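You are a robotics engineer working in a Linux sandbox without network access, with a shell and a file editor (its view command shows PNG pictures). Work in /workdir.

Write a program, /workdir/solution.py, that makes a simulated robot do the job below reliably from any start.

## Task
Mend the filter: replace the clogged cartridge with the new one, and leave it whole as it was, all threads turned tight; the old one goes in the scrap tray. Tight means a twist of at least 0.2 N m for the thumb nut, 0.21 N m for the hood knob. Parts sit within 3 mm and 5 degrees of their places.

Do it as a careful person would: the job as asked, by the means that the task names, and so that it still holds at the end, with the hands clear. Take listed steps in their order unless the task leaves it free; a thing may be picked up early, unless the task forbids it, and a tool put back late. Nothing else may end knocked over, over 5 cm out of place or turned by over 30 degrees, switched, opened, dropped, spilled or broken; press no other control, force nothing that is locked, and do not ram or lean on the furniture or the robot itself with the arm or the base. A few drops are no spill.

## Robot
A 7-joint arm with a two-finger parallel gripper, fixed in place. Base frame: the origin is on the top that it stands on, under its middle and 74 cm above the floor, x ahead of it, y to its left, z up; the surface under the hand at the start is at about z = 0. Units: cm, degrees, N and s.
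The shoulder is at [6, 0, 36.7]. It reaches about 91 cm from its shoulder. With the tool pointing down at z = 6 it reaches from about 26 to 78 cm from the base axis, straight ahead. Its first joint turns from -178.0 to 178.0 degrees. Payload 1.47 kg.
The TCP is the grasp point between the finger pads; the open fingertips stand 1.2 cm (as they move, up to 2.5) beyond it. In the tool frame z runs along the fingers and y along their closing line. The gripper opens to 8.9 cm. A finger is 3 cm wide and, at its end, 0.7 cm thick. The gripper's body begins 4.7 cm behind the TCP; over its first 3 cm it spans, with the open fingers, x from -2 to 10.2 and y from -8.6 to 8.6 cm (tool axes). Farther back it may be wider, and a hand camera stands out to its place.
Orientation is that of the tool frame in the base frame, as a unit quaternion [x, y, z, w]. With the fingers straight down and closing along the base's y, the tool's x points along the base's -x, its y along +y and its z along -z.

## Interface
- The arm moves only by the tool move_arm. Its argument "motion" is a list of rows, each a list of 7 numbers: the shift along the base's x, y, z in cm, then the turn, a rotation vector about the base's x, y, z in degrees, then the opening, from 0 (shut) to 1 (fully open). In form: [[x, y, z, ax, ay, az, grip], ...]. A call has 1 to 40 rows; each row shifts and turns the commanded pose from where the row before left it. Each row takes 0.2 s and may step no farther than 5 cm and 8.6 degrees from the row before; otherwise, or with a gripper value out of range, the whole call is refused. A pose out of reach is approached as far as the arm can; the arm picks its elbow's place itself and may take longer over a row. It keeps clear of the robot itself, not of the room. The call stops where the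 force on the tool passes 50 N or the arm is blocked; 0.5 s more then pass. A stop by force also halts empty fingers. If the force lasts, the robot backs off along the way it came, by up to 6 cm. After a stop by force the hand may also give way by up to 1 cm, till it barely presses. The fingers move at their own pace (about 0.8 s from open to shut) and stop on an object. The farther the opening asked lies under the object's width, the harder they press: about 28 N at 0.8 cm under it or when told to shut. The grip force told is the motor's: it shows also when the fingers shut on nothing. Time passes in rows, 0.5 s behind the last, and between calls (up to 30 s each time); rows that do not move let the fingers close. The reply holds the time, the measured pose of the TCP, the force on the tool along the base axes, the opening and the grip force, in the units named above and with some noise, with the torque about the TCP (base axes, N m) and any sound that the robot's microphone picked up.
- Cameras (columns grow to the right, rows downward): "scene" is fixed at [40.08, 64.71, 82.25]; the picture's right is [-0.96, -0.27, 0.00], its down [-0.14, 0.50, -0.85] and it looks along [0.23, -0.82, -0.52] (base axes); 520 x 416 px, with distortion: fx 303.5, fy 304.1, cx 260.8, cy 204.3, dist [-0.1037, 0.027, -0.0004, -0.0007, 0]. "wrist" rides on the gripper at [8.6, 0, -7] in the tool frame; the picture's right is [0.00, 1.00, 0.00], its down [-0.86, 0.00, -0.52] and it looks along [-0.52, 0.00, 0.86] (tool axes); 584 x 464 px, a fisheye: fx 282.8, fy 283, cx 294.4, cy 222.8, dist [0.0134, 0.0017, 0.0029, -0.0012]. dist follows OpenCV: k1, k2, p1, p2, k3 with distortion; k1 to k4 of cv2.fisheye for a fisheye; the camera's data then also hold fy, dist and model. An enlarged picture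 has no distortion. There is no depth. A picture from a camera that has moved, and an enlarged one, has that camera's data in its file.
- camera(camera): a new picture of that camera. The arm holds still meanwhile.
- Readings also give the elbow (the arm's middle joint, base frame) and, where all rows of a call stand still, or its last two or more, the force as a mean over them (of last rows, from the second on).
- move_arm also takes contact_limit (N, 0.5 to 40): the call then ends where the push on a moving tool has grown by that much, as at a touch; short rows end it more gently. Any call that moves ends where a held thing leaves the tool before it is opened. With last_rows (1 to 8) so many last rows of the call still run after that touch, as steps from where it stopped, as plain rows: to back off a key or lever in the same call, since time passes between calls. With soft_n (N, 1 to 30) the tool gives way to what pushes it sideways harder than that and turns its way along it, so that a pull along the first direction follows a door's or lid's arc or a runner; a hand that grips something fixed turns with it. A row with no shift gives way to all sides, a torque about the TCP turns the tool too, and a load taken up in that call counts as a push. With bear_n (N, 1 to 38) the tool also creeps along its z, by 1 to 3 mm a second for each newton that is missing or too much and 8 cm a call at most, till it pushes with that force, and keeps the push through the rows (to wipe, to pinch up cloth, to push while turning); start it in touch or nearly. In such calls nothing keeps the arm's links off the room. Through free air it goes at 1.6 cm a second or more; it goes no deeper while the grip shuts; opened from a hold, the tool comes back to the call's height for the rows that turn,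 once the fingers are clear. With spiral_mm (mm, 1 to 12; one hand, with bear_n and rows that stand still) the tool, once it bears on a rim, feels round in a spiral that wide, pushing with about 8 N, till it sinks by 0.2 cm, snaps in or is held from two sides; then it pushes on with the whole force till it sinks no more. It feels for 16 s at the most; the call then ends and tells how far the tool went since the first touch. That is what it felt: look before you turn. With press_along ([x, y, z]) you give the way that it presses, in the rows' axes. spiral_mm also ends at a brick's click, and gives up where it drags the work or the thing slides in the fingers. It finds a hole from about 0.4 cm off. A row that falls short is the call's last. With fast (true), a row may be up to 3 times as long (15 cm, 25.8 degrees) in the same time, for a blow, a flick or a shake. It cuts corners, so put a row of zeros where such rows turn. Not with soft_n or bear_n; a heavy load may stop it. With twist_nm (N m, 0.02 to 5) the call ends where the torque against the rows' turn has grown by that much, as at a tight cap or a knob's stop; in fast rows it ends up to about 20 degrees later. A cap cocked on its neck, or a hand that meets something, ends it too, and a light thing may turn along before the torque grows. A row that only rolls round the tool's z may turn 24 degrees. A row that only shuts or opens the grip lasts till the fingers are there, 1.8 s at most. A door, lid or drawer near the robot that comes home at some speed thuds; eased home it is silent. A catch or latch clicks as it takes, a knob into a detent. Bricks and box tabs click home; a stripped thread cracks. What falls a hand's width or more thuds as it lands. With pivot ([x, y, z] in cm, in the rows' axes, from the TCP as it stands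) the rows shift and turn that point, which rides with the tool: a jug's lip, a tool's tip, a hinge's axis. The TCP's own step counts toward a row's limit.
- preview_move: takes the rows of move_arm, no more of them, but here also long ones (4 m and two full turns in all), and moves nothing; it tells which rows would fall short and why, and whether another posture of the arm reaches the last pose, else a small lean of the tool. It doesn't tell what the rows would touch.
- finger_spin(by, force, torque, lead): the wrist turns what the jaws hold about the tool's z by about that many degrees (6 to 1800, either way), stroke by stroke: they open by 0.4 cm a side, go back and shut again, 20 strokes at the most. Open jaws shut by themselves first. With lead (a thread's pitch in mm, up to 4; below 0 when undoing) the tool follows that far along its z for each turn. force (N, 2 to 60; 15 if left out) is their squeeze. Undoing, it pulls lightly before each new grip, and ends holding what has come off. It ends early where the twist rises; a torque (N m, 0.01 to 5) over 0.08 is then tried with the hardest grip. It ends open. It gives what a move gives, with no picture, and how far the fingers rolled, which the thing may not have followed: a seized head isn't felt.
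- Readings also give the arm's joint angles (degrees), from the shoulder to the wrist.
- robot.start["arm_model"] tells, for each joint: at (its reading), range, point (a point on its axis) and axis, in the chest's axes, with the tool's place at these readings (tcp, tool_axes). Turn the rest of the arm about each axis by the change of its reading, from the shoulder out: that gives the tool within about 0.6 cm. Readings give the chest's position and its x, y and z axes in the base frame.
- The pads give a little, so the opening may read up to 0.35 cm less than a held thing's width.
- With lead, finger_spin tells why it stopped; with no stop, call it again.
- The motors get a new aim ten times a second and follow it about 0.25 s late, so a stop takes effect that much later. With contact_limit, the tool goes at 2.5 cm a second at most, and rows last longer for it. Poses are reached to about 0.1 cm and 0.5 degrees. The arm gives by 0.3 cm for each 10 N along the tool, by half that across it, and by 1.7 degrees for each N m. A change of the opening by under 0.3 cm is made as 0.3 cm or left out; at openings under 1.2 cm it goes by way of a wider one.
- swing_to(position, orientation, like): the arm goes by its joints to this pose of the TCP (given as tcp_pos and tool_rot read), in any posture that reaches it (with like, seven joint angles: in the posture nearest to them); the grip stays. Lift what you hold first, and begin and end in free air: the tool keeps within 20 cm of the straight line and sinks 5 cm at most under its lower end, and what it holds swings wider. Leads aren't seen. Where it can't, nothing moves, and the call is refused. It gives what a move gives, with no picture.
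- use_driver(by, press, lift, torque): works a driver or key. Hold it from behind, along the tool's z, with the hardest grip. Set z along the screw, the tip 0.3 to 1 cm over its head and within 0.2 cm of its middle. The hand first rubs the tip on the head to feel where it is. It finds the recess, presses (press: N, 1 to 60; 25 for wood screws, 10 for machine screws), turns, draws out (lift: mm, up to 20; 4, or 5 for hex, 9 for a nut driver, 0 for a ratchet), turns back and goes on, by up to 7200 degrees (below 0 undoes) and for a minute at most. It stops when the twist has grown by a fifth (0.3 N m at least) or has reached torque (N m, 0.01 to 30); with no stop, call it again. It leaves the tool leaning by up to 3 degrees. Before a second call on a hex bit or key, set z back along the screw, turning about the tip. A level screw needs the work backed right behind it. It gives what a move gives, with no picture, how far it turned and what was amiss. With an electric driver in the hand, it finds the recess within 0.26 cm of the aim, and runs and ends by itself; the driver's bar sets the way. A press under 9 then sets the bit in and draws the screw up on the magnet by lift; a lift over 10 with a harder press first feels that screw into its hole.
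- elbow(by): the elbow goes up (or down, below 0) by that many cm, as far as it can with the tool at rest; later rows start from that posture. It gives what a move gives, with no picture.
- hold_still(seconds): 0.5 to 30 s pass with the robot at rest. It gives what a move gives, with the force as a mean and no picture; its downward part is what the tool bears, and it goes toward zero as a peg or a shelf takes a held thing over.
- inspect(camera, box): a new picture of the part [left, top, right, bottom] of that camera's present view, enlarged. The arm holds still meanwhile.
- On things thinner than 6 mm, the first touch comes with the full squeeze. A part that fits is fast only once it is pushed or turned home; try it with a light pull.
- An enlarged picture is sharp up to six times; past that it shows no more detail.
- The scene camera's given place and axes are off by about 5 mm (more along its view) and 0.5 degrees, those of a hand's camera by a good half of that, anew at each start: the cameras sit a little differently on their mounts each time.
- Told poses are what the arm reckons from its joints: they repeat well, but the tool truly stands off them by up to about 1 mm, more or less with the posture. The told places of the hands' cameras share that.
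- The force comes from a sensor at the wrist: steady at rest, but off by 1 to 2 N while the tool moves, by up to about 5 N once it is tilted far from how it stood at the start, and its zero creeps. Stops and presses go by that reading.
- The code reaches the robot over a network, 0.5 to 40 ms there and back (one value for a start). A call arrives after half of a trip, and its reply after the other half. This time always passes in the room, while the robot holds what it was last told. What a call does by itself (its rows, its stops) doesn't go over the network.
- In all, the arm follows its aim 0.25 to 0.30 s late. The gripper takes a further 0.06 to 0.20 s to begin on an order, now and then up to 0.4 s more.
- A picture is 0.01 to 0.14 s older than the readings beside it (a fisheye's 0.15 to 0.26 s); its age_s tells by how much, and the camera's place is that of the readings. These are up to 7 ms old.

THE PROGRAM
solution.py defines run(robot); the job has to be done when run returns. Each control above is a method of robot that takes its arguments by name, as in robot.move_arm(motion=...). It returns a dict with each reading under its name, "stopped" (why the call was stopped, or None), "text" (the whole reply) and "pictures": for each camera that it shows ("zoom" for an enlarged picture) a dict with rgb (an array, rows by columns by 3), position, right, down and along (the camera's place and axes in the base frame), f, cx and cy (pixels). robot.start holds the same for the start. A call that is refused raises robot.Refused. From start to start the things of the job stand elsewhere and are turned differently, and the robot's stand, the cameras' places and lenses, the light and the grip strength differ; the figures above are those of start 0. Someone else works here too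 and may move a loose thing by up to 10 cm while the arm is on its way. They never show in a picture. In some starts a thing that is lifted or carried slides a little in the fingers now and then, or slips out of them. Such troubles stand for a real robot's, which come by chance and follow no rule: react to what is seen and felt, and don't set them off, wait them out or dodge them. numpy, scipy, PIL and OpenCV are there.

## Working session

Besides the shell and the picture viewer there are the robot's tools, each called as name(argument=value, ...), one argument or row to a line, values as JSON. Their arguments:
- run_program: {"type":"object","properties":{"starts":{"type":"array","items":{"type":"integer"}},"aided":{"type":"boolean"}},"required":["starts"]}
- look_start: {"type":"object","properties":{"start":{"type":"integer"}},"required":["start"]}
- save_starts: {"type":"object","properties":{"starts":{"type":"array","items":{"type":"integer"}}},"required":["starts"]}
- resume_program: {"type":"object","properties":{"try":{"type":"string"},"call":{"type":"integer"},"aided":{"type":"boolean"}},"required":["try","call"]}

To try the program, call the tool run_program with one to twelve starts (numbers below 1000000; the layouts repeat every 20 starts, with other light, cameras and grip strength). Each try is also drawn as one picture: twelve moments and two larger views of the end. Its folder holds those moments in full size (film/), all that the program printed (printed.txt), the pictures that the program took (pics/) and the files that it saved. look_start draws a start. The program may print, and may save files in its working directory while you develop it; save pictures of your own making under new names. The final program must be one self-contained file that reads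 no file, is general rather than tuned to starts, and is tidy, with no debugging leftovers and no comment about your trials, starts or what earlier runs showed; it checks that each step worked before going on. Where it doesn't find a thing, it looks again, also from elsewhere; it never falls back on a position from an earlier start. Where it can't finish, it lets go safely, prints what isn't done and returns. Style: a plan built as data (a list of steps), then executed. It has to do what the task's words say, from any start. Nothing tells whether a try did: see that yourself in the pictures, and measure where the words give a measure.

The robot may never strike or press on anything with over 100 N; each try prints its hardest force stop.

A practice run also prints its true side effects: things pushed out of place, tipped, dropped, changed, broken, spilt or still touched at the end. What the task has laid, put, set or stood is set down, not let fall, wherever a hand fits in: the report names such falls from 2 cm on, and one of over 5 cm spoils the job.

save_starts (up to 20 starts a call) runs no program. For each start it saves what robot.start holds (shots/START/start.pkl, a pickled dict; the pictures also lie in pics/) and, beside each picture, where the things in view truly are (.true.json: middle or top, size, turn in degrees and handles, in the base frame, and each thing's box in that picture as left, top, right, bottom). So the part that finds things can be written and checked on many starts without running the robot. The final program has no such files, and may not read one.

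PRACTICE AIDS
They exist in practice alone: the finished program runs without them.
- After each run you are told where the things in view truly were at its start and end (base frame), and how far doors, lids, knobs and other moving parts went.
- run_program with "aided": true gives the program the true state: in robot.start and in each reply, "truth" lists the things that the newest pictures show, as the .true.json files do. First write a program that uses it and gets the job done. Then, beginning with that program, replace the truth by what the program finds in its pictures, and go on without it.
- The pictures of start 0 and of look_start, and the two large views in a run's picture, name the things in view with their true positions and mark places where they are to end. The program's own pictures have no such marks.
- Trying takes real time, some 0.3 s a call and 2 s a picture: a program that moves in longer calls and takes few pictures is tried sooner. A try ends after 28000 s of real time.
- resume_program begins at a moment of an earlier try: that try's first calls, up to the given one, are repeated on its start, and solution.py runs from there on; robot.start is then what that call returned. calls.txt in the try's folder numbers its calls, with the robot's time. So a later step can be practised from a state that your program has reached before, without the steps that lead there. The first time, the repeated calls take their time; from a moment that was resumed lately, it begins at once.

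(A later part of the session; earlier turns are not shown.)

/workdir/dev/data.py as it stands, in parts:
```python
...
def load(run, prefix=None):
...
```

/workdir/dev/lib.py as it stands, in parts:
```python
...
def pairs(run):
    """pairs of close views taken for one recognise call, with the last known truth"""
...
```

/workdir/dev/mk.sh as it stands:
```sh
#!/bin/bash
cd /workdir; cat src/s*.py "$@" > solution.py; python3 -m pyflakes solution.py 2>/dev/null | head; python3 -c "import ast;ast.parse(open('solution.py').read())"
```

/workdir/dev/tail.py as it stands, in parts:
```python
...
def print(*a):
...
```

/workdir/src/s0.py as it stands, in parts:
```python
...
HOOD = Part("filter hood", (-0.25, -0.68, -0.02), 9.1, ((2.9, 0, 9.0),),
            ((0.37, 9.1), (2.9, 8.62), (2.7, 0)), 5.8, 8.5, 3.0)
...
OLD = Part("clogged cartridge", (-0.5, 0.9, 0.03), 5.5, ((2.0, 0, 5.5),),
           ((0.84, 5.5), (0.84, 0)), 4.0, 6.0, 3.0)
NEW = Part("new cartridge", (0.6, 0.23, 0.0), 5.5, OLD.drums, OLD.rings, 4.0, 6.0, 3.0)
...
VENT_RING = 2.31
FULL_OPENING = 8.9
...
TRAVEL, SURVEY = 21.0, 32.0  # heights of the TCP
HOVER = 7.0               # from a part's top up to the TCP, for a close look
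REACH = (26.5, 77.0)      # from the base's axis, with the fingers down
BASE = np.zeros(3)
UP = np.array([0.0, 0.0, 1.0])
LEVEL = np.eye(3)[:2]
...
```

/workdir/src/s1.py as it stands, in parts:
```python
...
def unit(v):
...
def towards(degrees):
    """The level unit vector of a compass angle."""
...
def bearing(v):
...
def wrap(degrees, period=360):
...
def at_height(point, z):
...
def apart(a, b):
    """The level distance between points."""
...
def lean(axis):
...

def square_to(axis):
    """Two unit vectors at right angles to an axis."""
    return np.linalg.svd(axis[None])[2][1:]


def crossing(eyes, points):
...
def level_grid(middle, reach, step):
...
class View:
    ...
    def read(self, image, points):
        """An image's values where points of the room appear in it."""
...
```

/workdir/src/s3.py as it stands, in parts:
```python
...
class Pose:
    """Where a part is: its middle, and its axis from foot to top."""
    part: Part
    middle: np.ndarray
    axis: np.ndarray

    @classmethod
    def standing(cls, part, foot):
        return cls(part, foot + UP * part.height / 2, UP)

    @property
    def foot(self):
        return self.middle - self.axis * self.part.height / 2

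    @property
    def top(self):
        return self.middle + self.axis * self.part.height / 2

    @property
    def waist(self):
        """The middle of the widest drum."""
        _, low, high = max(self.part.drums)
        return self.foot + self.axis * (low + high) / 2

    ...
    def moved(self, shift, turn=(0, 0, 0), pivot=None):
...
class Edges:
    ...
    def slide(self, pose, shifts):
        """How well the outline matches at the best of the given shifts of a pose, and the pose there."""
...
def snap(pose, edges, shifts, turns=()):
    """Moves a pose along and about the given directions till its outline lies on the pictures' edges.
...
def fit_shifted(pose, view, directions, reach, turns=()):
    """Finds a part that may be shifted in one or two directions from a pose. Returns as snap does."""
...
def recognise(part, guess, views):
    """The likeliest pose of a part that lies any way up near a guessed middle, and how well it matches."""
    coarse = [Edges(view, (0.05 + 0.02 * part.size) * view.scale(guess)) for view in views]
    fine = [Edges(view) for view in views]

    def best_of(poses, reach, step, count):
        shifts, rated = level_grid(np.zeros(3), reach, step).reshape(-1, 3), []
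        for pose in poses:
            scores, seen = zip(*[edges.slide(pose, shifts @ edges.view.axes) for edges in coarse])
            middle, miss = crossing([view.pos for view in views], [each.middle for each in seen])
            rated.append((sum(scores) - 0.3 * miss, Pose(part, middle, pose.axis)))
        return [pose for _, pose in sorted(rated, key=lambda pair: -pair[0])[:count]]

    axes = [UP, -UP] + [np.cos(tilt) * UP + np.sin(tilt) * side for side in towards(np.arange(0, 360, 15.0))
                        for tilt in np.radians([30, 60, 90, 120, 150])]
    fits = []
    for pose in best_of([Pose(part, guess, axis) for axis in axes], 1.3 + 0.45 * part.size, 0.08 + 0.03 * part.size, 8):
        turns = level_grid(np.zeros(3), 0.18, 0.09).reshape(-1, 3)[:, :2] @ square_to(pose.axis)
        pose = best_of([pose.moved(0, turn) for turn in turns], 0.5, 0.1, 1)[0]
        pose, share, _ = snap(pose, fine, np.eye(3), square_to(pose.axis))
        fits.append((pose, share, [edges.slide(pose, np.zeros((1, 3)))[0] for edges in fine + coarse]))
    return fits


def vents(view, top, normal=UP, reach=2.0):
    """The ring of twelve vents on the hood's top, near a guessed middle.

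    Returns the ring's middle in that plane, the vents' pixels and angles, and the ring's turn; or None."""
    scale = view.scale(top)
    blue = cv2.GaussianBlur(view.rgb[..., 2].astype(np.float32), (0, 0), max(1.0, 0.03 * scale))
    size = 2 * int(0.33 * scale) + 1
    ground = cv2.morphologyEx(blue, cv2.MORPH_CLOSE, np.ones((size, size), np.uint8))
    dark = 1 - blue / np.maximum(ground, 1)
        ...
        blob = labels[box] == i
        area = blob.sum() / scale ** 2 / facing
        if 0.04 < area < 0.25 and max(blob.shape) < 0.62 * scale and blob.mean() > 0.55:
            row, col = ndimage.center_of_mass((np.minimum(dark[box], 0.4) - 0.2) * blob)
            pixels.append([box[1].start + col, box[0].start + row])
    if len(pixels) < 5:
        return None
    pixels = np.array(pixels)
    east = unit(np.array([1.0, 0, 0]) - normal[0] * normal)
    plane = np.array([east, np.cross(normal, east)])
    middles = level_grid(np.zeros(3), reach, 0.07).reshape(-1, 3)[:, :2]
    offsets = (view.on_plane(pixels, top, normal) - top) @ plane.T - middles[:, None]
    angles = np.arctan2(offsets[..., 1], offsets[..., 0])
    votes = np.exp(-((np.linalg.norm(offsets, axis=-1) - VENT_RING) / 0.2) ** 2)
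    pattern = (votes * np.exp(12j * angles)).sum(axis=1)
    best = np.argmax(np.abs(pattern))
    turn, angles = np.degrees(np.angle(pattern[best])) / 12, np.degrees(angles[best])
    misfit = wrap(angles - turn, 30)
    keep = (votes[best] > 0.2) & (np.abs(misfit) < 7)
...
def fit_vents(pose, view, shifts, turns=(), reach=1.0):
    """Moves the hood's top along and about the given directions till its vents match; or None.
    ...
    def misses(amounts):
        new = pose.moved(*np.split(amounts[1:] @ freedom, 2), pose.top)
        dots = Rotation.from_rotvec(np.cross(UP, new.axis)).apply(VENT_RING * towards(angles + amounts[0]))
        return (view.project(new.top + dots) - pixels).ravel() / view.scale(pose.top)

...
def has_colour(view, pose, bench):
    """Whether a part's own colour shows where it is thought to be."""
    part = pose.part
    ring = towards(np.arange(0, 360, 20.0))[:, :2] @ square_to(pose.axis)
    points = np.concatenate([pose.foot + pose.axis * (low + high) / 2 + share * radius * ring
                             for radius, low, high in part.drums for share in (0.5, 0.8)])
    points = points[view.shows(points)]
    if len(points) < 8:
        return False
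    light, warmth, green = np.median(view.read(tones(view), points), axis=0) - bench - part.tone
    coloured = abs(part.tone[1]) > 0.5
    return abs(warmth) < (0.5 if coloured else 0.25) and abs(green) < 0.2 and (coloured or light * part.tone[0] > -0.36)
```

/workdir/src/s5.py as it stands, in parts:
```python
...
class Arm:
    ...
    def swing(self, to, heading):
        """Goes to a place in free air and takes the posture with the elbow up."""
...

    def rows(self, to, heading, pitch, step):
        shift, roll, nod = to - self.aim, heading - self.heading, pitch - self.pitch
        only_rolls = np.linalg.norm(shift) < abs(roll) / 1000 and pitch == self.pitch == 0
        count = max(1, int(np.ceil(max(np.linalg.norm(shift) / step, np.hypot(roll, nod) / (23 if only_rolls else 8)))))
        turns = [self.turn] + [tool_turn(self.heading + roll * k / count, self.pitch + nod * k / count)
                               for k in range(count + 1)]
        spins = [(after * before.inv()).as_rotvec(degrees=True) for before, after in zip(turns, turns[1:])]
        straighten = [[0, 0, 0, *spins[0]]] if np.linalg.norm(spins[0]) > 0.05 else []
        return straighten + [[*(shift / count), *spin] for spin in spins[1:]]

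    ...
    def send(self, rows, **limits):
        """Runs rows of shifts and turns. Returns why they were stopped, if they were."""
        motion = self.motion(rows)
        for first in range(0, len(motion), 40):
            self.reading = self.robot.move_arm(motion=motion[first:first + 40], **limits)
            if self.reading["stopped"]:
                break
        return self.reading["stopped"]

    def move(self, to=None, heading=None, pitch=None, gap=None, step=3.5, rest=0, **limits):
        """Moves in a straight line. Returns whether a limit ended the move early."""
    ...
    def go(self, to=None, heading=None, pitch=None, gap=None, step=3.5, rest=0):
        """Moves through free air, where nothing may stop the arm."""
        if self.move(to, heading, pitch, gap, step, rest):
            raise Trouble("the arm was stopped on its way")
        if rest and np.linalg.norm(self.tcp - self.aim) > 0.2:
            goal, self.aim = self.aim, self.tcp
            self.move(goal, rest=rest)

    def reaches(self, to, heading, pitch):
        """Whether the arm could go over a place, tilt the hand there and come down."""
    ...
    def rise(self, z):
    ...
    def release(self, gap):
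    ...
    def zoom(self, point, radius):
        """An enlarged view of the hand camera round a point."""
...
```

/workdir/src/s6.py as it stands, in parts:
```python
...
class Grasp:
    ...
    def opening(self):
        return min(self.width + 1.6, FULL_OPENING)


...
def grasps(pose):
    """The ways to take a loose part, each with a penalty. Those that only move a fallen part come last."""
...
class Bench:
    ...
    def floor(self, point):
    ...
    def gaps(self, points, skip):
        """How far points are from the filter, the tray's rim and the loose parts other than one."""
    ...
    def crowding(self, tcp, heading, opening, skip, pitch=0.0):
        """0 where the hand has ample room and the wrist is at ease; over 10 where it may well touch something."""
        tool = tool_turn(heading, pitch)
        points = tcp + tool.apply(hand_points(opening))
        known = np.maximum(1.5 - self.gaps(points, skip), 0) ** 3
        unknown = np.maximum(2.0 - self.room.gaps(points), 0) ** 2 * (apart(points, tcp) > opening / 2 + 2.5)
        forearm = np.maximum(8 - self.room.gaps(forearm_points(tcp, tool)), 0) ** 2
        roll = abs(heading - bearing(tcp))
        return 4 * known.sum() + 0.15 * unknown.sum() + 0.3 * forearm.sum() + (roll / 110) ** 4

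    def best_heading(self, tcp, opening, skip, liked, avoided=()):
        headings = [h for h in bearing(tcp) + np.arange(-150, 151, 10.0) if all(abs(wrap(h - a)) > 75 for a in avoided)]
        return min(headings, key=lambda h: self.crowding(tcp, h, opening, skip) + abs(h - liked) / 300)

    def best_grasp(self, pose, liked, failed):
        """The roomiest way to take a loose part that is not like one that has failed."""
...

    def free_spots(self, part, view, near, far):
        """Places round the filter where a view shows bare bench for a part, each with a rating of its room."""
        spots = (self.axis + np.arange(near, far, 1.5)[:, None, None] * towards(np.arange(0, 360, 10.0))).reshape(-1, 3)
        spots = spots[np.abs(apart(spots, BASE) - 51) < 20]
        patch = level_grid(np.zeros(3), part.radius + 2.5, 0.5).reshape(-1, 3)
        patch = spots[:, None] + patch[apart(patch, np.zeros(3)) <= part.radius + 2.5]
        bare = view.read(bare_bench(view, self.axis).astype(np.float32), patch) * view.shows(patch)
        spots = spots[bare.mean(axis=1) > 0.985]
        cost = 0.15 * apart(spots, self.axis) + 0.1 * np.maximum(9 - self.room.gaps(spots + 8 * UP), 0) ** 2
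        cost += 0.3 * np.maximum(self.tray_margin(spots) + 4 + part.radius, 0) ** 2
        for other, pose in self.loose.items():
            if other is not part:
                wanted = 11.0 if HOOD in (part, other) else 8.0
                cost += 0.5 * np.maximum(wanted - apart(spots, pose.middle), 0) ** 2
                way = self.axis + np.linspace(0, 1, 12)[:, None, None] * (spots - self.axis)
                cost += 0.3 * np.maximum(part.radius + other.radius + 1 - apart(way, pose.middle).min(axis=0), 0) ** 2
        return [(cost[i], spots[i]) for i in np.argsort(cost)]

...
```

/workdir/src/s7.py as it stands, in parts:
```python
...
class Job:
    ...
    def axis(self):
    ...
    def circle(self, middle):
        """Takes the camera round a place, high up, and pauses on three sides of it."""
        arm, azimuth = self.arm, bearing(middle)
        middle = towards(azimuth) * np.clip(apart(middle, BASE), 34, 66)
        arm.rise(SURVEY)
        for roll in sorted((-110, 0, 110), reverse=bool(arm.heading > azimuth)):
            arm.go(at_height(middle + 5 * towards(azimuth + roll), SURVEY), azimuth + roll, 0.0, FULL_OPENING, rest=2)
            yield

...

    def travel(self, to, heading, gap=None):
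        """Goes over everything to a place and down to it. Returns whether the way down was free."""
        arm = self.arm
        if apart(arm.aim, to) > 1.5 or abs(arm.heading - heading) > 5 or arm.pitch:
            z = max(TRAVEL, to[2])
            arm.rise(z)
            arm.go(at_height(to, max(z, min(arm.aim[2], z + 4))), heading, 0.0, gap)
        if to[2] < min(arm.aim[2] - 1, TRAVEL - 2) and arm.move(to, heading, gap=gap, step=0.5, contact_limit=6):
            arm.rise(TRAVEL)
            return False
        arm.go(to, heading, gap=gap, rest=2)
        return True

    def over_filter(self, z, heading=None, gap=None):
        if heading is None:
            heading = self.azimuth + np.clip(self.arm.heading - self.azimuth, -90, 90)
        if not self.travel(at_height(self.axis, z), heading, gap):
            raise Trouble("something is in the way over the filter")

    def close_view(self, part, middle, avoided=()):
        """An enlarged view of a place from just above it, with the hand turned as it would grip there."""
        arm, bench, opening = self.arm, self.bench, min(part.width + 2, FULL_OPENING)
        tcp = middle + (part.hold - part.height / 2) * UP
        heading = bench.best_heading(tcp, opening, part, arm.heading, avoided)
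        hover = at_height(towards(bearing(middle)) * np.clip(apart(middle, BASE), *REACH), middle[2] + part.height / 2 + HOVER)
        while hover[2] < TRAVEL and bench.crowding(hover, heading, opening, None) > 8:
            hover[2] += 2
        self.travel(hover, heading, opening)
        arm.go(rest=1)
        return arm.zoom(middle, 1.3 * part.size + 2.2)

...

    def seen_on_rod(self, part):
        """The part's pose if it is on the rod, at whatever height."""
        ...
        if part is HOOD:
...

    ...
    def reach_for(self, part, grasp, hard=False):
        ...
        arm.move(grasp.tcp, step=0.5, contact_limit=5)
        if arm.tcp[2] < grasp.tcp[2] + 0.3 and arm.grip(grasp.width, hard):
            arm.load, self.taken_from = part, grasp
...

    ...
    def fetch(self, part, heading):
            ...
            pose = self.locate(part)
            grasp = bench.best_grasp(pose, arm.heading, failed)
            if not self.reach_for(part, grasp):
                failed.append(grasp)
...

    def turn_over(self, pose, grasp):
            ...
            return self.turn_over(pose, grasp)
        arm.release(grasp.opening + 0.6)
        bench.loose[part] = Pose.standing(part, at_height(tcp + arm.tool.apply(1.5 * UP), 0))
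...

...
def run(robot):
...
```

```bash
cd /workdir; cat dev/a4.py; python3 - <<'E'
import pickle,glob,collections
c=collections.Counter()
for f in glob.glob('runs/028*/rec.pkl'):
    for name,k,r in pickle.load(open(f,'rb')):
        if isinstance(r,dict):
            for l in r.get('text','').split('\n'):
                if 'reach' in l or 'short' in l: c[(name,l[:260],r.get('stopped'))]+=1
        else: c[(name,'REF',r[:200])]+=1
for k,v in list(c.items())[:12]: print(v,k)
E
```

```text
exec(open('dev/lib.py').read())
import sys,time
from multiprocessing import Pool
cv2.setNumThreads(1)
def one(run):
    out=[];seen=[]
    for i,(part,guess,V,T,tone) in enumerate(pairs(run)):
        if any(p is part and np.linalg.norm(g-guess)<0.4 for p,g in seen): continue
        seen.append((part,guess))
        t=time.process_time(); fits=recognise(part,guess,V)
        out.append((run,i,part.name,guess,T,[(p.middle,p.axis,p.sag,s,sc,[has_colour(v,p,tone) for v in V]) for p,s,sc in fits],time.process_time()-t))
    return out
R=sum(Pool(6).map(one,sys.argv[1:]),[]); pickle.dump(R,open('dev/rec_eval.pkl','wb'))
1 ('move_arm', 'out of reach, approached as far as the arm can: row 7 (row 7: the arm is stretched; short by 0.5 cm and 0.0 degrees)', None)
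1 ('move_arm', 'out of reach, approached as far as the arm can: row 2 (row 2: the arm is stretched; short by 1.0 cm and 0.0 degrees)', None)
1 ('move_arm', 'out of reach, approached as far as the arm can: row 1 (row 1: the arm is stretched; short by 0.5 cm and 0.0 degrees)', None)
2 ('move_arm', 'out of reach, approached as far as the arm can: row 1 (row 1: the arm is stretched; short by 1.0 cm and 0.0 degrees)', None)
44 ('preview_move', 'every row is in reach', None)
1 ('move_arm', 'out of reach, approached as far as the arm can: row 4 (row 4: the arm is stretched; short by 0.1 cm and 6.0 degrees)', None)
1 ('move_arm', 'out of reach, approached as far as the arm can: row 10 (row 10: the arm is stretched; short by 0.5 cm and 0.0 degrees)', None)
1 ('move_arm', 'out of reach, approached as far as the arm can: row 4 (row 4: the arm is stretched; short by 2.1 cm and 0.0 degrees)', None)
1 ('move_arm', 'REF', 'row 1 steps farther than a row can; nothing moved')
1 ('move_arm', 'out of reach, approached as far as the arm can: row 6 (row 6: the arm is stretched; short by 1.1 cm and 0.0 degrees)', None)
1 ('move_arm', 'out of reach, approached as far as the arm can: row 1 (row 1: joint 3 at its end (1 is at the shoulder); short by 0.2 cm and 18.0 degrees)', None)
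1 ('move_arm', 'out of reach, approached as far as the arm can: row 3 (row 3: the arm is stretched; short by 3.0 cm and 0.0 degrees)', None)
```

```bash
cd /workdir; python3 - <<'E'
import pickle,glob,numpy as np
from scipy.spatial.transform import Rotation
for f in sorted(glob.glob('runs/028*/rec.pkl')):
    R=pickle.load(open(f,'rb')); out=[]
    key=[k for k in R[0][2] if 'joint' in k][0]
    for n,(name,k,r) in enumerate(R):
        if isinstance(r,dict) and key in r:
            j=np.array(r[key]); z=Rotation.from_quat(r['tool_rot']).apply([0,0,1])
            if z[2]<-0.999 and (abs(j[2])>45 or abs(j[4])>45): out.append((n,j.round().tolist()))
            if 'joint 3' in r['text']: print('J3',f,n,j,r['tcp_pos'],z.round(2))
    print(f,len(out),out[:1],out[-1:])
print(list(R[0][2].keys()))
E
```

```text
J3 runs/028_start0/rec.pkl 1262 [ 142.1  -73.5 -168.1   20.3  -11.2   86.2  -17.1] [64.38, -42.07, 20.95] [ 0.  0. -1.]
runs/028_start0/rec.pkl 673 [(248, [-71.0, 20.0, 52.0, 139.0, -30.0, 32.0, -70.0])] [(1479, [18.0, -98.0, -46.0, 147.0, -55.0, 120.0, -172.0])]
runs/028_start11/rec.pkl 200 [(287, [-34.0, -23.0, 46.0, 146.0, 20.0, 52.0, -14.0])] [(727, [-93.0, -51.0, 55.0, 140.0, 40.0, 79.0, -40.0])]
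runs/028_start5/rec.pkl 16 [(883, [36.0, 36.0, -66.0, 113.0, 39.0, 57.0, 61.0])] [(902, [13.0, 39.0, -49.0, 96.0, 33.0, 60.0, -23.0])]
runs/028_start7/rec.pkl 1128 [(314, [68.0, -28.0, -64.0, 142.0, -30.0, 55.0, -46.0])] [(1743, [99.0, 33.0, -113.0, 128.0, 34.0, 69.0, -18.0])]
runs/028_start8/rec.pkl 263 [(156, [-63.0, 30.0, 54.0, 130.0, -41.0, 39.0, -62.0])] [(1181, [-138.0, -31.0, 118.0, 95.0, 28.0, 72.0, -19.0])]
runs/028_start9/rec.pkl 17 [(351, [-52.0, -24.0, 53.0, 153.0, 27.0, 45.0, -21.0])] [(402, [-47.0, -20.0, 46.0, 153.0, 21.0, 44.0, -65.0])]
['stopped', 'text', 'clock', 'tcp_pos', 'tool_rot', 'wrist_force', 'wrist_torque', 'opening', 'finger_force', 'joint angles', 'elbow', 'chest position', 'chest axes', 'truth', 'pictures', 'arm_model']
```

```bash
cd /workdir; python3 - <<'E'
import pickle,glob,numpy as np
for f in sorted(glob.glob('runs/024*/rec.pkl'))+sorted(glob.glob('runs/028*/rec.pkl')):
    R=pickle.load(open(f,'rb'))
    J=np.array([r['joint angles']+r['elbow'] for n,k,r in R[4:] if isinstance(r,dict) and 'joint angles' in r])
    print(f[5:17],len(J),'j3',J[:,2].min(),J[:,2].max(),'j5',J[:,4].min(),J[:,4].max(),'j7',J[:,6].min(),J[:,6].max(),'elbow z min',J[:,9].min())
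E
```

```text
024_start1/r 459 j3 -16.5 39.4 j5 -27.9 6.5 j7 -105.2 103.1 elbow z min 48.72
024_start10/ 480 j3 -15.4 44.4 j5 -31.3 17.2 j7 -106.8 101.9 elbow z min 53.29
024_start14/ 466 j3 -18.2 35.5 j5 -41.1 25.1 j7 -103.9 102.8 elbow z min 55.69
024_start16/ 507 j3 -20.4 50.7 j5 -31.8 23.1 j7 -108.8 103.5 elbow z min 55.01
024_start18/ 363 j3 -22.9 43.5 j5 -24.9 14.2 j7 -106.4 106.1 elbow z min 45.92
024_start2/r 460 j3 -13.6 28.0 j5 -45.2 18.9 j7 -99.7 100.0 elbow z min 58.01
024_start3/r 462 j3 -44.8 17.1 j5 -19.0 25.1 j7 -103.5 106.9 elbow z min 55.3
024_start6/r 502 j3 -46.7 26.9 j5 -29.6 23.2 j7 -132.6 104.7 elbow z min 52.41
028_start0/r 1217 j3 -168.1 147.8 j5 -119.2 78.2 j7 -175.4 165.3 elbow z min 26.0
028_start11/ 645 j3 -27.5 132.2 j5 -94.7 65.6 j7 -125.5 148.0 elbow z min 42.88
028_start5/r 773 j3 -68.4 41.7 j5 -27.7 104.9 j7 -141.9 167.2 elbow z min 39.98
028_start7/r 1447 j3 -158.0 28.8 j5 -133.6 68.0 j7 -154.1 175.7 elbow z min 41.79
028_start8/r 982 j3 -72.5 147.2 j5 -107.0 80.3 j7 -164.5 175.1 elbow z min 32.8
028_start9/r 408 j3 -27.0 124.9 j5 -80.5 110.6 j7 -113.8 153.4 elbow z min 33.4
```

```bash
cd /workdir; cp -r src dev/src_v2; python3 - <<'E'
def sub(f,a,b,n=1):
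    s=open(f).read(); assert s.count(a)>=1,(f,a); assert n!=1 or s.count(a)==1,(f,a,s.count(a)); open(f,'w').write(s.replace(a,b))
# geometry
sub('src/s1.py','''def square_to(axis):
    """Two unit vectors at right angles to an axis."""
    return np.linalg.svd(axis[None])[2][1:]
''','''def square_to(axis):
    """Where the level x and y point once the upright is tipped over to an axis."""
    hinge = towards(bearing(axis) + 90)
    return Rotation.from_rotvec(hinge * lean(axis), degrees=True).apply(LEVEL)
''')
sub('src/s3.py','''    east = unit(np.array([1.0, 0, 0]) - normal[0] * normal)
    plane = np.array([east, np.cross(normal, east)])
''','''    plane = square_to(normal)
''')
sub('src/s3.py','''        dots = Rotation.from_rotvec(np.cross(UP, new.axis)).apply(VENT_RING * towards(angles + amounts[0]))
''','''        dots = VENT_RING * towards(angles + amounts[0])[:, :2] @ square_to(new.axis)
''')
sub('src/s3.py','''    @property
    def sag(self):''','''    @property
    def flipped(self):
        return Pose(self.part, self.middle, -self.axis)

    @property
    def sag(self):''')
s=open('src/s3.py').read()
i=s.index('    axes = [UP, -UP] + [np.cos(tilt)'); j=s.index('def vents(')
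s=s[:i]+'''    def match(pose, pictures):
        return np.mean([edges.slide(pose, np.zeros((1, 3)))[0] for edges in pictures])

    search = 1.3 + 0.45 * part.size, 0.08 + 0.03 * part.size
    axes = [np.cos(tilt) * UP + np.sin(tilt) * side for side in towards(np.arange(0, 360, 15.0))
            for tilt in np.radians([30, 60, 90, 120, 150])]
    fits = [snap(pose, fine, np.eye(3))[0] for pose in best_of([Pose(part, guess, UP), Pose(part, guess, -UP)], *search, 2)]
    for pose in best_of([Pose(part, guess, axis) for axis in axes], *search, 6):
        turns = level_grid(np.zeros(3), 0.18, 0.09).reshape(-1, 3)[:, :2] @ square_to(pose.axis)
        fits += best_of([pose.moved(0, turn) for turn in turns], 0.5, 0.1, 1)
    fits += [snap(pose, fine, np.eye(3), square_to(pose.axis))[0] for pose in fits]
    pose = max(fits, key=lambda pose: match(pose, fine) + match(pose, coarse) + 0.03 * (abs(pose.axis[2]) > 0.999))
    return pose, match(pose, fine)


'''+s[j:]
open('src/s3.py','w').write(s)
sub('src/s3.py','''    points = np.concatenate([pose.foot + pose.axis * (low + high) / 2 + share * radius * ring
                             for radius, low, high in part.drums for share in (0.5, 0.8)])''','''    points = np.concatenate([pose.foot + pose.axis * z + share * radius * ring for radius, low, high in part.drums
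                             for z in np.linspace(low, high, 7)[1:-1] for share in (0.5, 0.8)])''')
# arm
sub('src/s5.py','''    def rows(self, to,''','''    def relax(self):
        """Brings the elbow back up if it has wandered to one side."""
        if abs(self.reading["joint angles"][2]) > 50 and not self.load:
            self.rise(SURVEY)
            self.go(pitch=0.0)
            self.swing(self.aim, self.heading)

    def rows(self, to,''')
sub('src/s5.py','''        """Runs rows of shifts and turns. Returns why they were stopped, if they were."""
        motion = self.motion(rows)
        for first in range(0, len(motion), 40):
            self.reading = self.robot.move_arm(motion=motion[first:first + 40], **limits)
            if self.reading["stopped"]:
                break
        return self.reading["stopped"]
''','''        """Runs rows of shifts and turns. Returns why they fell short, if they did."""
        motion = self.motion(rows)
        for first in range(0, len(motion), 40):
            self.reading = self.robot.move_arm(motion=motion[first:first + 40], **limits)
            if self.reading["stopped"] or "out of reach" in self.reading["text"]:
                return self.reading["stopped"] or "out of reach"
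        return None
''')
sub('src/s5.py','''        """Moves through free air, where nothing may stop the arm."""
        if self.move(to, heading, pitch, gap, step, rest):
''','''        """Moves through free air, as far as the arm reaches; nothing may stop it."""
        self.move(to, heading, pitch, gap, step, rest)
        if self.reading["stopped"]:
''')
# bench
sub('src/s6.py','min(self.width + 1.6, FULL_OPENING)','min(self.width + 1.2, FULL_OPENING)')
sub('src/s6.py','''        unknown = np.maximum(2.0 - self.room.gaps(points), 0) ** 2 * (apart(points, tcp) > opening / 2 + 2.5)
''','''        own = (apart(points, tcp) < opening / 2 + 2.5) & (skip is NEW)
        unknown = np.maximum(2.0 - self.room.gaps(points), 0) ** 2 * ~own
''')
s=open('src/s6.py').read()
i=s.index('    def best_heading('); j=s.index('    def free_spots(')
s=s[:i]+'''    def screening(self, middle, heading, part):
        """How much stands between a part and the camera of a hand above it."""
        sight = middle + np.arange(2, 14)[:, None] * unit(8.6 * towards(heading) + 15 * UP)
        return (np.maximum(part.radius - self.gaps(sight, part), 0) ** 2).sum()

    def best_heading(self, tcp, opening, part, liked, avoided=()):
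        """The heading with most room for the hand and a free view of the part in it."""
        middle = tcp - (part.hold - part.height / 2) * UP
        headings = [h for h in bearing(tcp) + np.arange(-150, 151, 10.0) if all(abs(wrap(h - a)) > 75 for a in avoided)]
        return min(headings, key=lambda h: self.crowding(tcp, h, opening, part) + 3 * self.screening(middle, h, part)
                   + abs(h - liked) / 300)

    def ranked_grasps(self, pose, liked, failed):
        """The ways to take a loose part: the roomiest first, and those like one that has failed last."""
        def cost(way):
            penalty, grasp = way
            tried = sum(apart(grasp.tcp, other.tcp) < 1 and abs(wrap(grasp.heading - other.heading, 180)) < 18
                        and grasp.pitch == other.pitch for other in failed)
            crowding = self.crowding(grasp.tcp, grasp.heading, grasp.opening, pose.part, grasp.pitch)
            return (penalty + crowding + 12) * (1 + tried) + abs(grasp.heading - liked) / 300

        either_way_up = pose.part in (OLD, NEW) and lean(pose.axis) > 60
        return [way[1] for way in sorted(grasps(pose) + (grasps(pose.flipped) if either_way_up else []), key=cost)]

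    def supports(self, pose):
        """Whether a part can be at rest in a pose: on the ground, or on or against the filter."""
        lowest = pose.middle[2] - pose.sag
        return lowest > -0.35 and (lowest < 0.8 or apart(pose.middle, self.axis) < 6 + pose.part.radius)

'''+s[j:]
open('src/s6.py','w').write(s)
# job
sub('src/s7.py','''        arm.rise(SURVEY)
        for roll in sorted(''','''        arm.rise(SURVEY)
        arm.relax()
        for roll in sorted(''')
s=open('src/s7.py').read()
i=s.index('    def travel('); j=s.index('    def over_filter(')
s=s[:i]+'''    def travel(self, to, heading, gap=None):
        """Goes over everything to a place and down to it. Returns whether the way down was free."""
        arm = self.arm
        if apart(arm.aim, to) > 1.5 or abs(arm.heading - heading) > 5 or arm.pitch:
            way = zip(np.linspace(arm.aim, to, 8), np.linspace(arm.heading, heading, 8))
            narrow = any(self.bench.crowding(at_height(p, TRAVEL), h, FULL_OPENING, None) > 15 for p, h in way)
            z = max(SURVEY if narrow else TRAVEL, to[2])
            arm.rise(z)
            arm.relax()
            arm.go(at_height(to, max(z, min(arm.aim[2], z + 4))), heading, 0.0, gap)
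        if to[2] < min(arm.aim[2] - 1, TRAVEL - 2) and arm.move(to, heading, gap=gap, step=0.5, contact_limit=6):
            arm.rise(TRAVEL)
            return False
        arm.go(to, heading, gap=gap, rest=2)
        return True

'''+s[j:]
i=s.index('    def close_view('); j=s.index('    def seen_on_rod(')
s=s[:i]+'''    def hover(self, place, heading, opening):
        """Brings the hand to a place, or as near above it as there is room."""
        place = at_height(towards(bearing(place)) * np.clip(apart(place, BASE), *REACH), place[2])
        while place[2] < SURVEY and self.bench.crowding(place, heading, opening, None) > 8:
            place[2] += 2
        self.travel(place, heading, opening)
        self.arm.go(rest=1)

    def close_view(self, part, middle, avoided=()):
        """An enlarged view of a place from just above it, with the hand turned as it would grip there."""
        opening = min(part.width + 2, FULL_OPENING)
        tcp = middle + (part.hold - part.height / 2) * UP
        heading = self.bench.best_heading(tcp, opening, part, self.arm.heading, avoided)
        self.hover(middle + (part.height / 2 + HOVER) * UP, heading, opening)
        return self.arm.zoom(middle, 1.3 * part.size + 2.2)

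    def seen_standing(self, part, guess):
        """The part's pose, if one view shows it standing upright near a place."""
        pose = Pose.standing(part, at_height(guess, self.bench.floor(guess)))
        view = self.close_view(part, pose.middle)
        if part is HOOD:
            found = fit_vents(pose, view, LEVEL, reach=2.0)
            return found and found[0]
        pose, share, _ = fit_shifted(pose, view, LEVEL, 1.5)
        if part.drums[1:] and fit_shifted(pose.flipped, view, LEVEL, 1.0)[1] > share:
            return None
        return pose if share > 0.7 and has_colour(view, pose, self.bench.tone) else None

    def seen_anyhow(self, part, guess):
        """The part's pose, if views from two sides show it near a guessed middle, whichever way up."""
        arm, bench, sure = self.arm, self.bench, 0.45 if part is HOOD else 0.58
        for attempt in range(3):
            first = self.close_view(part, guess, [arm.heading] if attempt else [])
            views = [first, self.close_view(part, guess, [arm.heading])]
            pose, match = recognise(part, guess, views)
            if match < sure - 0.22 or not any(has_colour(view, pose, bench.tone) for view in views):
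                return None
            if match > sure - 0.03 * attempt and bench.supports(pose) and np.linalg.norm(pose.middle - guess) < 2:
                return self.right_way_round(pose)
            guess = pose.middle
        return None

    def right_way_round(self, pose):
        """Tells the ends of a plain drum apart: the hood's top has the vents, and a cartridge's ends are alike."""
        if pose.part.drums[1:]:
            return pose
        pose = pose.flipped if pose.axis[2] < 0 else pose
        if pose.part is not HOOD:
            return pose
        for end in (pose, pose.flipped):
            if lean(end.axis) > 120:
                return end
            place = at_height(end.top + 6 * end.axis, end.middle[2] + end.sag + HOVER)
            roll = np.clip(wrap(bearing(end.axis) - bearing(place)), -150, 150)
            self.hover(place, self.arm.heading if end.upright else bearing(place) + roll, FULL_OPENING)
            found = fit_vents(end, self.arm.zoom(end.top, 4.5), np.eye(3))
            if found:
                return found[0] if end.upright else end
        return pose

'''+s[j:]
open('src/s7.py','w').write(s)
sub('src/s7.py','if arm.tcp[2] < grasp.tcp[2] + 0.3 and arm.grip','if arm.tcp[2] < grasp.tcp[2] + (0.3 if part in self.bench.stack else 0.5) and arm.grip')
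sub('src/s7.py','''            grasp = bench.best_grasp(pose, arm.heading, failed)
''','''            grasp = next(grasp for grasp in bench.ranked_grasps(pose, arm.heading, failed)
                         if not grasp.pitch or arm.reaches(grasp.tcp, grasp.heading, grasp.pitch))
''')
sub('src/s7.py','arm.release(grasp.opening + 0.6)','arm.release(grasp.opening + 1.0)')
E
cat > dev/a7.py <<'E'
exec(open('dev/lib.py').read())
import sys,time
from multiprocessing import Pool
cv2.setNumThreads(1)
def one(run):
    out=[];seen=[]
    for i,(part,guess,V,T,tone) in enumerate(pairs(run)):
        if not T or np.linalg.norm(np.array(T['centre'])-guess)>4.5: continue
        if any(p is part and np.linalg.norm(g-guess)<1.0 for p,g in seen): continue
        seen.append((part,guess))
        t=time.process_time(); p,m=recognise(part,guess,V)
        out.append('%s %2d %-9s err %4.2f lean %3.0f/%3s low %5.2f m %.2f %s t%.1f'%(run[4:],i,part.name.split()[-1],np.linalg.norm(p.middle-T['centre']),lean(p.axis),T['tilt'],p.middle[2]-p.sag,m,''.join('c' if has_colour(v,p,tone) else '-' for v in V),time.process_time()-t))
    return out
print('\n'.join(sum(Pool(2).map(one,sys.argv[1:]),[])))
E
time python3 dev/a7.py 028_start5 028_start8
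```

```text
start5  0 cartridge err 0.20 lean 180/  0 low -0.13 m 0.99 cc t2.8
start5  1 nut       err 0.10 lean   2/  0 low -0.09 m 0.83 -c t2.4
start5  3 disc      err 0.11 lean   0/  0 low -0.10 m 0.84 cc t2.7
start5  4 knob      err 0.17 lean   2/  0 low -0.08 m 0.73 cc t2.6
start5  5 cartridge err 0.15 lean 180/  0 low -0.08 m 0.97 cc t2.4
start5  6 cartridge err 0.14 lean   0/  0 low -0.09 m 0.99 cc t2.5
start5  7 hood      err 0.09 lean  91/ 90 low -0.02 m 0.72 cc t4.1
start5  8 hood      err 0.07 lean  90/ 90 low -0.01 m 0.88 cc t4.3
start5 12 hood      err 0.51 lean  75/ 90 low -0.78 m 0.28 cc t4.1
start5 15 hood      err 0.11 lean  90/ 90 low  0.10 m 0.76 cc t4.0
start5 21 hood      err 0.03 lean  90/ 90 low -0.03 m 0.77 cc t4.2
start8  0 cartridge err 0.21 lean   1/  0 low -0.15 m 0.95 cc t2.8
start8  1 nut       err 0.87 lean  60/  0 low  0.13 m 0.27 -c t2.4
start8  3 nut       err 0.14 lean   2/  0 low -0.12 m 0.75 cc t2.6
start8 12 nut       err 0.14 lean   2/  0 low -0.13 m 0.85 cc t2.2
start8 43 knob      err 0.15 lean 179/180 low -0.08 m 0.74 cc t2.5
start8 45 knob      err 0.15 lean   2/  0 low -0.05 m 0.75 cc t2.5
start8 46 knob      err 0.16 lean   0/  0 low -0.04 m 0.71 cc t2.5
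start8 47 cartridge err 0.13 lean  89/ 90 low -0.12 m 0.85 cc t2.5
start8 49 hood      err 0.15 lean  90/ 90 low  0.10 m 0.58 cc t4.2
start8 51 hood      err 0.12 lean   0/  0 low  0.02 m 0.85 cc t4.1
real	0m37.196s
user	1m5.992s
sys	0m0.306s
```

```bash
cd /workdir; dev/mk.sh dev/tail.py
```

```text
(no output)
```

run_program(
  starts=[20,21,22,23,24,25,26,27,28,29,30,31],
  aided=true,
)

```text
start 20: the program ran to its end; ended at 837 s after 526 calls; force stops 1, the hardest at 50 N; side effects: none; picture: runs/029_start20/film.png
truly, at the start (base frame, cm): new cartridge middle [56.0, -16.3, 2.8], turned 97.0 degrees; filter hood middle [46.0, -12.0, 7.6], turned 180.0 degrees; hood knob middle [46.0, -12.0, 13.1], turned 180.0 degrees; scrap top [29.5, -10.5, 0.4], turned 180.0 degrees; leaflet middle [20.7, -29.2, 13.3], turned -177.0 degrees; scrap tray middle [29.5, -10.5, 1.5], turned 180.0 degrees
truly, at the end (base frame, cm): filter hood middle [46.0, -12.0, 7.6], turned -180.0 degrees; hood knob middle [46.0, -12.0, 13.1], turned 31.0 degrees; clogged cartridge middle [29.0, -10.5, 3.2], turned -178.0 degrees; scrap top [29.5, -10.5, 0.4], turned 180.0 degrees; scrap tray middle [29.5, -10.5, 1.5], turned 180.0 degrees; leaflet middle [20.7, -29.2, 13.3], turned -177.0 degrees

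start 21: the program ran to its end; ended at 834 s after 522 calls; force stops 0; side effects: none; picture: runs/029_start21/film.png
truly, at the start (base frame, cm): new cartridge middle [54.3, 10.8, 2.8], turned 86.0 degrees; filter hood middle [56.0, -7.0, 7.6], turned 180.0 degrees; hood knob middle [56.0, -7.0, 13.1], turned 180.0 degrees; scrap top [39.5, -5.5, 0.4], turned 180.0 degrees
truly, at the end (base frame, cm): filter hood middle [56.0, -7.1, 7.6], turned -180.0 degrees; hood knob middle [56.0, -7.0, 13.1], turned 79.0 degrees; clogged cartridge middle [39.3, -5.2, 3.2], turned -175.0 degrees; scrap top [39.5, -5.5, 0.4], turned 180.0 degrees; scrap tray middle [39.5, -5.5, 1.5], turned 180.0 degrees

start 22: the program ran to its end; ended at 804 s after 517 calls; force stops 0; side effects: none; picture: runs/029_start22/film.png
truly, at the start (base frame, cm): new cartridge middle [38.6, 13.4, 2.8], turned 55.0 degrees; filter hood middle [41.0, 3.0, 7.6], turned 180.0 degrees; hood knob middle [41.0, 3.0, 13.1], turned 180.0 degrees; scrap top [24.5, 4.5, 0.4], turned 180.0 degrees
truly, at the end (base frame, cm): filter hood middle [41.0, 3.0, 7.6], turned 180.0 degrees; hood knob middle [41.0, 3.0, 13.1], turned 56.0 degrees; clogged cartridge middle [27.6, 5.3, 3.2], turned -178.0 degrees; scrap top [24.5, 4.5, 0.4], turned 180.0 degrees; scrap tray middle [24.5, 4.5, 1.5], turned 180.0 degrees; leaflet middle [25.1, -27.1, 13.3], turned 163.0 degrees

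start 23: the program ran to its end; ended at 828 s after 534 calls; force stops 0; side effects: none; picture: runs/029_start23/film.png
truly, at the start (base frame, cm): new cartridge middle [46.7, -7.8, 2.8], turned -89.0 degrees; filter hood middle [41.0, -17.0, 7.6], turned 180.0 degrees; hood knob middle [41.0, -17.0, 13.1], turned 180.0 degrees; scrap top [24.5, -15.5, 0.4], turned 180.0 degrees
truly, at the end (base frame, cm): filter hood middle [41.0, -17.0, 7.6], turned -180.0 degrees; hood knob middle [41.0, -17.0, 13.1], turned 75.0 degrees; clogged cartridge middle [24.4, -15.5, 3.2], turned 180.0 degrees; scrap top [24.5, -15.5, 0.4], turned 180.0 degrees; scrap tray middle [24.5, -15.5, 1.5], turned 180.0 degrees; leaflet middle [16.2, -34.6, 13.3], turned 179.0 degrees

start 24: the program ran to its end; ended at 784 s after 516 calls; force stops 0; side effects: none; picture: runs/029_start24/film.png
truly, at the start (base frame, cm): new cartridge middle [37.4, -43.1, 2.8], turned -167.0 degrees; filter hood middle [43.1, -33.2, 7.6], turned -45.0 degrees; hood knob middle [43.1, -33.2, 13.1], turned -45.0 degrees; scrap top [53.7, -46.0, 0.4], turned -45.0 degrees
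truly, at the end (base frame, cm): filter hood middle [43.1, -33.3, 7.6], turned -45.0 degrees; hood knob middle [43.1, -33.2, 13.1], turned 117.0 degrees; clogged cartridge middle [53.9, -46.2, 3.2], turned -45.0 degrees; scrap top [53.7, -46.0, 0.4], turned -45.0 degrees; scrap tray middle [53.7, -46.0, 1.5], turned -45.0 degrees; leaflet middle [78.6, -42.4, 13.3], turned -44.0 degrees

start 25: the program ran to its end; ended at 831 s after 533 calls; force stops 0; side effects: none; picture: runs/029_start25/film.png
truly, at the start (base frame, cm): new cartridge middle [60.2, -17.0, 2.8], turned 104.0 degrees; filter hood middle [46.0, -12.0, 7.6], turned 180.0 degrees; hood knob middle [46.0, -12.0, 13.1], turned 180.0 degrees; scrap top [29.5, -10.5, 0.4], turned 180.0 degrees; scrap tray middle [29.5, -10.5, 1.5], turned 180.0 degrees; leaflet middle [18.1, -43.9, 13.3], turned 163.0 degrees
truly, at the end (base frame, cm): filter hood middle [46.0, -12.0, 7.6], turned 179.0 degrees; hood knob middle [46.0, -12.0, 13.1], turned 22.0 degrees; clogged cartridge middle [29.0, -10.4, 3.2], turned -164.0 degrees; scrap top [29.5, -10.5, 0.4], turned 180.0 degrees; scrap tray middle [29.5, -10.5, 1.5], turned 180.0 degrees

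start 26: the program ran to its end; ended at 822 s after 532 calls; force stops 0; side effects: none; picture: runs/029_start26/film.png
truly, at the start (base frame, cm): new cartridge middle [64.0, -16.3, 2.8], turned -172.0 degrees; filter hood middle [46.0, -17.0, 7.6], turned 180.0 degrees; hood knob middle [46.0, -17.0, 13.1], turned 180.0 degrees; scrap top [29.5, -15.5, 0.4], turned 180.0 degrees
truly, at the end (base frame, cm): filter hood middle [46.0, -17.0, 7.6], turned 178.0 degrees; hood knob middle [46.0, -17.0, 13.1], turned 54.0 degrees; clogged cartridge middle [29.3, -15.4, 3.2], turned 176.0 degrees; scrap top [29.5, -15.5, 0.4], turned 180.0 degrees; scrap tray middle [29.5, -15.5, 1.5], turned 180.0 degrees; leaflet middle [26.7, -48.2, 13.3], turned 169.0 degrees

start 27: the program ran to its end; ended at 842 s after 531 calls; force stops 0; side effects: none; picture: runs/029_start27/film.png
truly, at the start (base frame, cm): new cartridge middle [52.0, 7.3, 2.8], turned -42.0 degrees; filter hood middle [51.0, -12.0, 7.6], turned 180.0 degrees; hood knob middle [51.0, -12.0, 13.1], turned 180.0 degrees; scrap top [34.5, -10.5, 0.4], turned 180.0 degrees; leaflet middle [21.4, -33.9, 13.3], turned -163.0 degrees; scrap tray middle [34.5, -10.5, 1.5], turned 180.0 degrees
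truly, at the end (base frame, cm): filter hood middle [51.0, -12.0, 7.6], turned 179.0 degrees; hood knob middle [51.0, -12.0, 13.1], turned 78.0 degrees; clogged cartridge middle [34.3, -10.4, 3.2], turned 178.0 degrees; scrap top [34.5, -10.5, 0.4], turned 180.0 degrees; scrap tray middle [34.5, -10.5, 1.5], turned 180.0 degrees; leaflet middle [21.4, -33.9, 13.3], turned -163.0 degrees

start 28: the program ran to its end; ended at 820 s after 514 calls; force stops 0; side effects: none; picture: runs/029_start28/film.png
truly, at the start (base frame, cm): new cartridge middle [41.9, 5.5, 2.8], turned -76.0 degrees; filter hood middle [51.0, -7.0, 7.6], turned 180.0 degrees; hood knob middle [51.0, -7.0, 13.1], turned 180.0 degrees; scrap top [34.5, -5.5, 0.4], turned 180.0 degrees; leaflet middle [25.1, -31.9, 13.3], turned -174.0 degrees; scrap tray middle [34.5, -5.5, 1.5], turned 180.0 degrees
truly, at the end (base frame, cm): filter hood middle [50.9, -7.0, 7.6], turned -180.0 degrees; hood knob middle [51.0, -7.0, 13.1], turned -111.0 degrees; clogged cartridge middle [34.1, -5.3, 3.2], turned -177.0 degrees; scrap top [34.5, -5.5, 0.4], turned 180.0 degrees; scrap tray middle [34.5, -5.5, 1.5], turned 180.0 degrees; leaflet middle [25.1, -31.9, 13.3], turned -174.0 degrees

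start 29: the program ran to its end; ended at 857 s after 571 calls; force stops 0; side effects: none; picture: runs/029_start29/film.png
truly, at the start (base frame, cm): new cartridge middle [55.8, -9.0, 2.8], turned 162.0 degrees; filter hood middle [46.0, -12.0, 7.6], turned -180.0 degrees; hood knob middle [46.0, -12.0, 13.1], turned -180.0 degrees; scrap top [29.5, -10.5, 0.4], turned -180.0 degrees; leaflet middle [13.6, -35.4, 13.3], turned 160.0 degrees; scrap tray middle [29.5, -10.5, 1.5], turned -180.0 degrees
truly, at the end (base frame, cm): filter hood middle [46.0, -12.0, 7.6], turned 180.0 degrees; hood knob middle [46.0, -12.0, 13.1], turned -23.0 degrees; clogged cartridge middle [29.4, -10.5, 3.2], turned 176.0 degrees; scrap top [29.5, -10.5, 0.4], turned 180.0 degrees; scrap tray middle [29.5, -10.5, 1.5], turned 180.0 degrees
The filter hood slipped out of the fingers; looking for it.

start 30: the program ran to its end; ended at 812 s after 529 calls; force stops 0; side effects: none; picture: runs/029_start30/film.png
truly, at the start (base frame, cm): new cartridge middle [59.3, -21.5, 2.8], turned 29.0 degrees; filter hood middle [46.0, -17.0, 7.6], turned 180.0 degrees; hood knob middle [46.0, -17.0, 13.1], turned 180.0 degrees; scrap top [29.5, -15.5, 0.4], turned 180.0 degrees; scrap tray middle [29.5, -15.5, 1.5], turned 180.0 degrees; leaflet middle [22.2, -46.0, 13.3], turned -165.0 degrees
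truly, at the end (base frame, cm): filter hood middle [46.0, -17.0, 7.6], turned 180.0 degrees; hood knob middle [46.0, -17.0, 13.1], turned 56.0 degrees; clogged cartridge middle [29.3, -15.5, 3.2], turned -178.0 degrees; scrap top [29.5, -15.5, 0.4], turned 180.0 degrees; scrap tray middle [29.5, -15.5, 1.5], turned 180.0 degrees; leaflet middle [22.2, -46.0, 13.3], turned -165.0 degrees

start 31: the program ran to its end; ended at 1068 s after 661 calls; force stops 0; side effects: none; picture: runs/029_start31/film.png
truly, at the start (base frame, cm): new cartridge middle [63.8, -21.0, 2.8], turned -167.0 degrees; filter hood middle [46.0, -17.0, 7.6], turned -180.0 degrees; hood knob middle [46.0, -17.0, 13.1], turned -180.0 degrees; scrap top [29.5, -15.5, 0.4], turned -180.0 degrees; leaflet middle [14.8, -39.4, 13.3], turned 168.0 degrees
truly, at the end (base frame, cm): filter hood middle [46.0, -17.0, 7.6], turned -179.0 degrees; hood knob middle [46.0, -17.0, 13.1], turned 52.0 degrees; clogged cartridge middle [29.3, -15.2, 3.2], turned 177.0 degrees; scrap top [29.5, -15.5, 0.4], turned -180.0 degrees; scrap tray middle [29.5, -15.5, 1.5], turned -180.0 degrees; leaflet middle [14.8, -39.4, 13.3], turned 168.0 degrees
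The thumb nut slipped out of the fingers; looking for it.
The filter hood slipped out of the fingers; looking for it.
```

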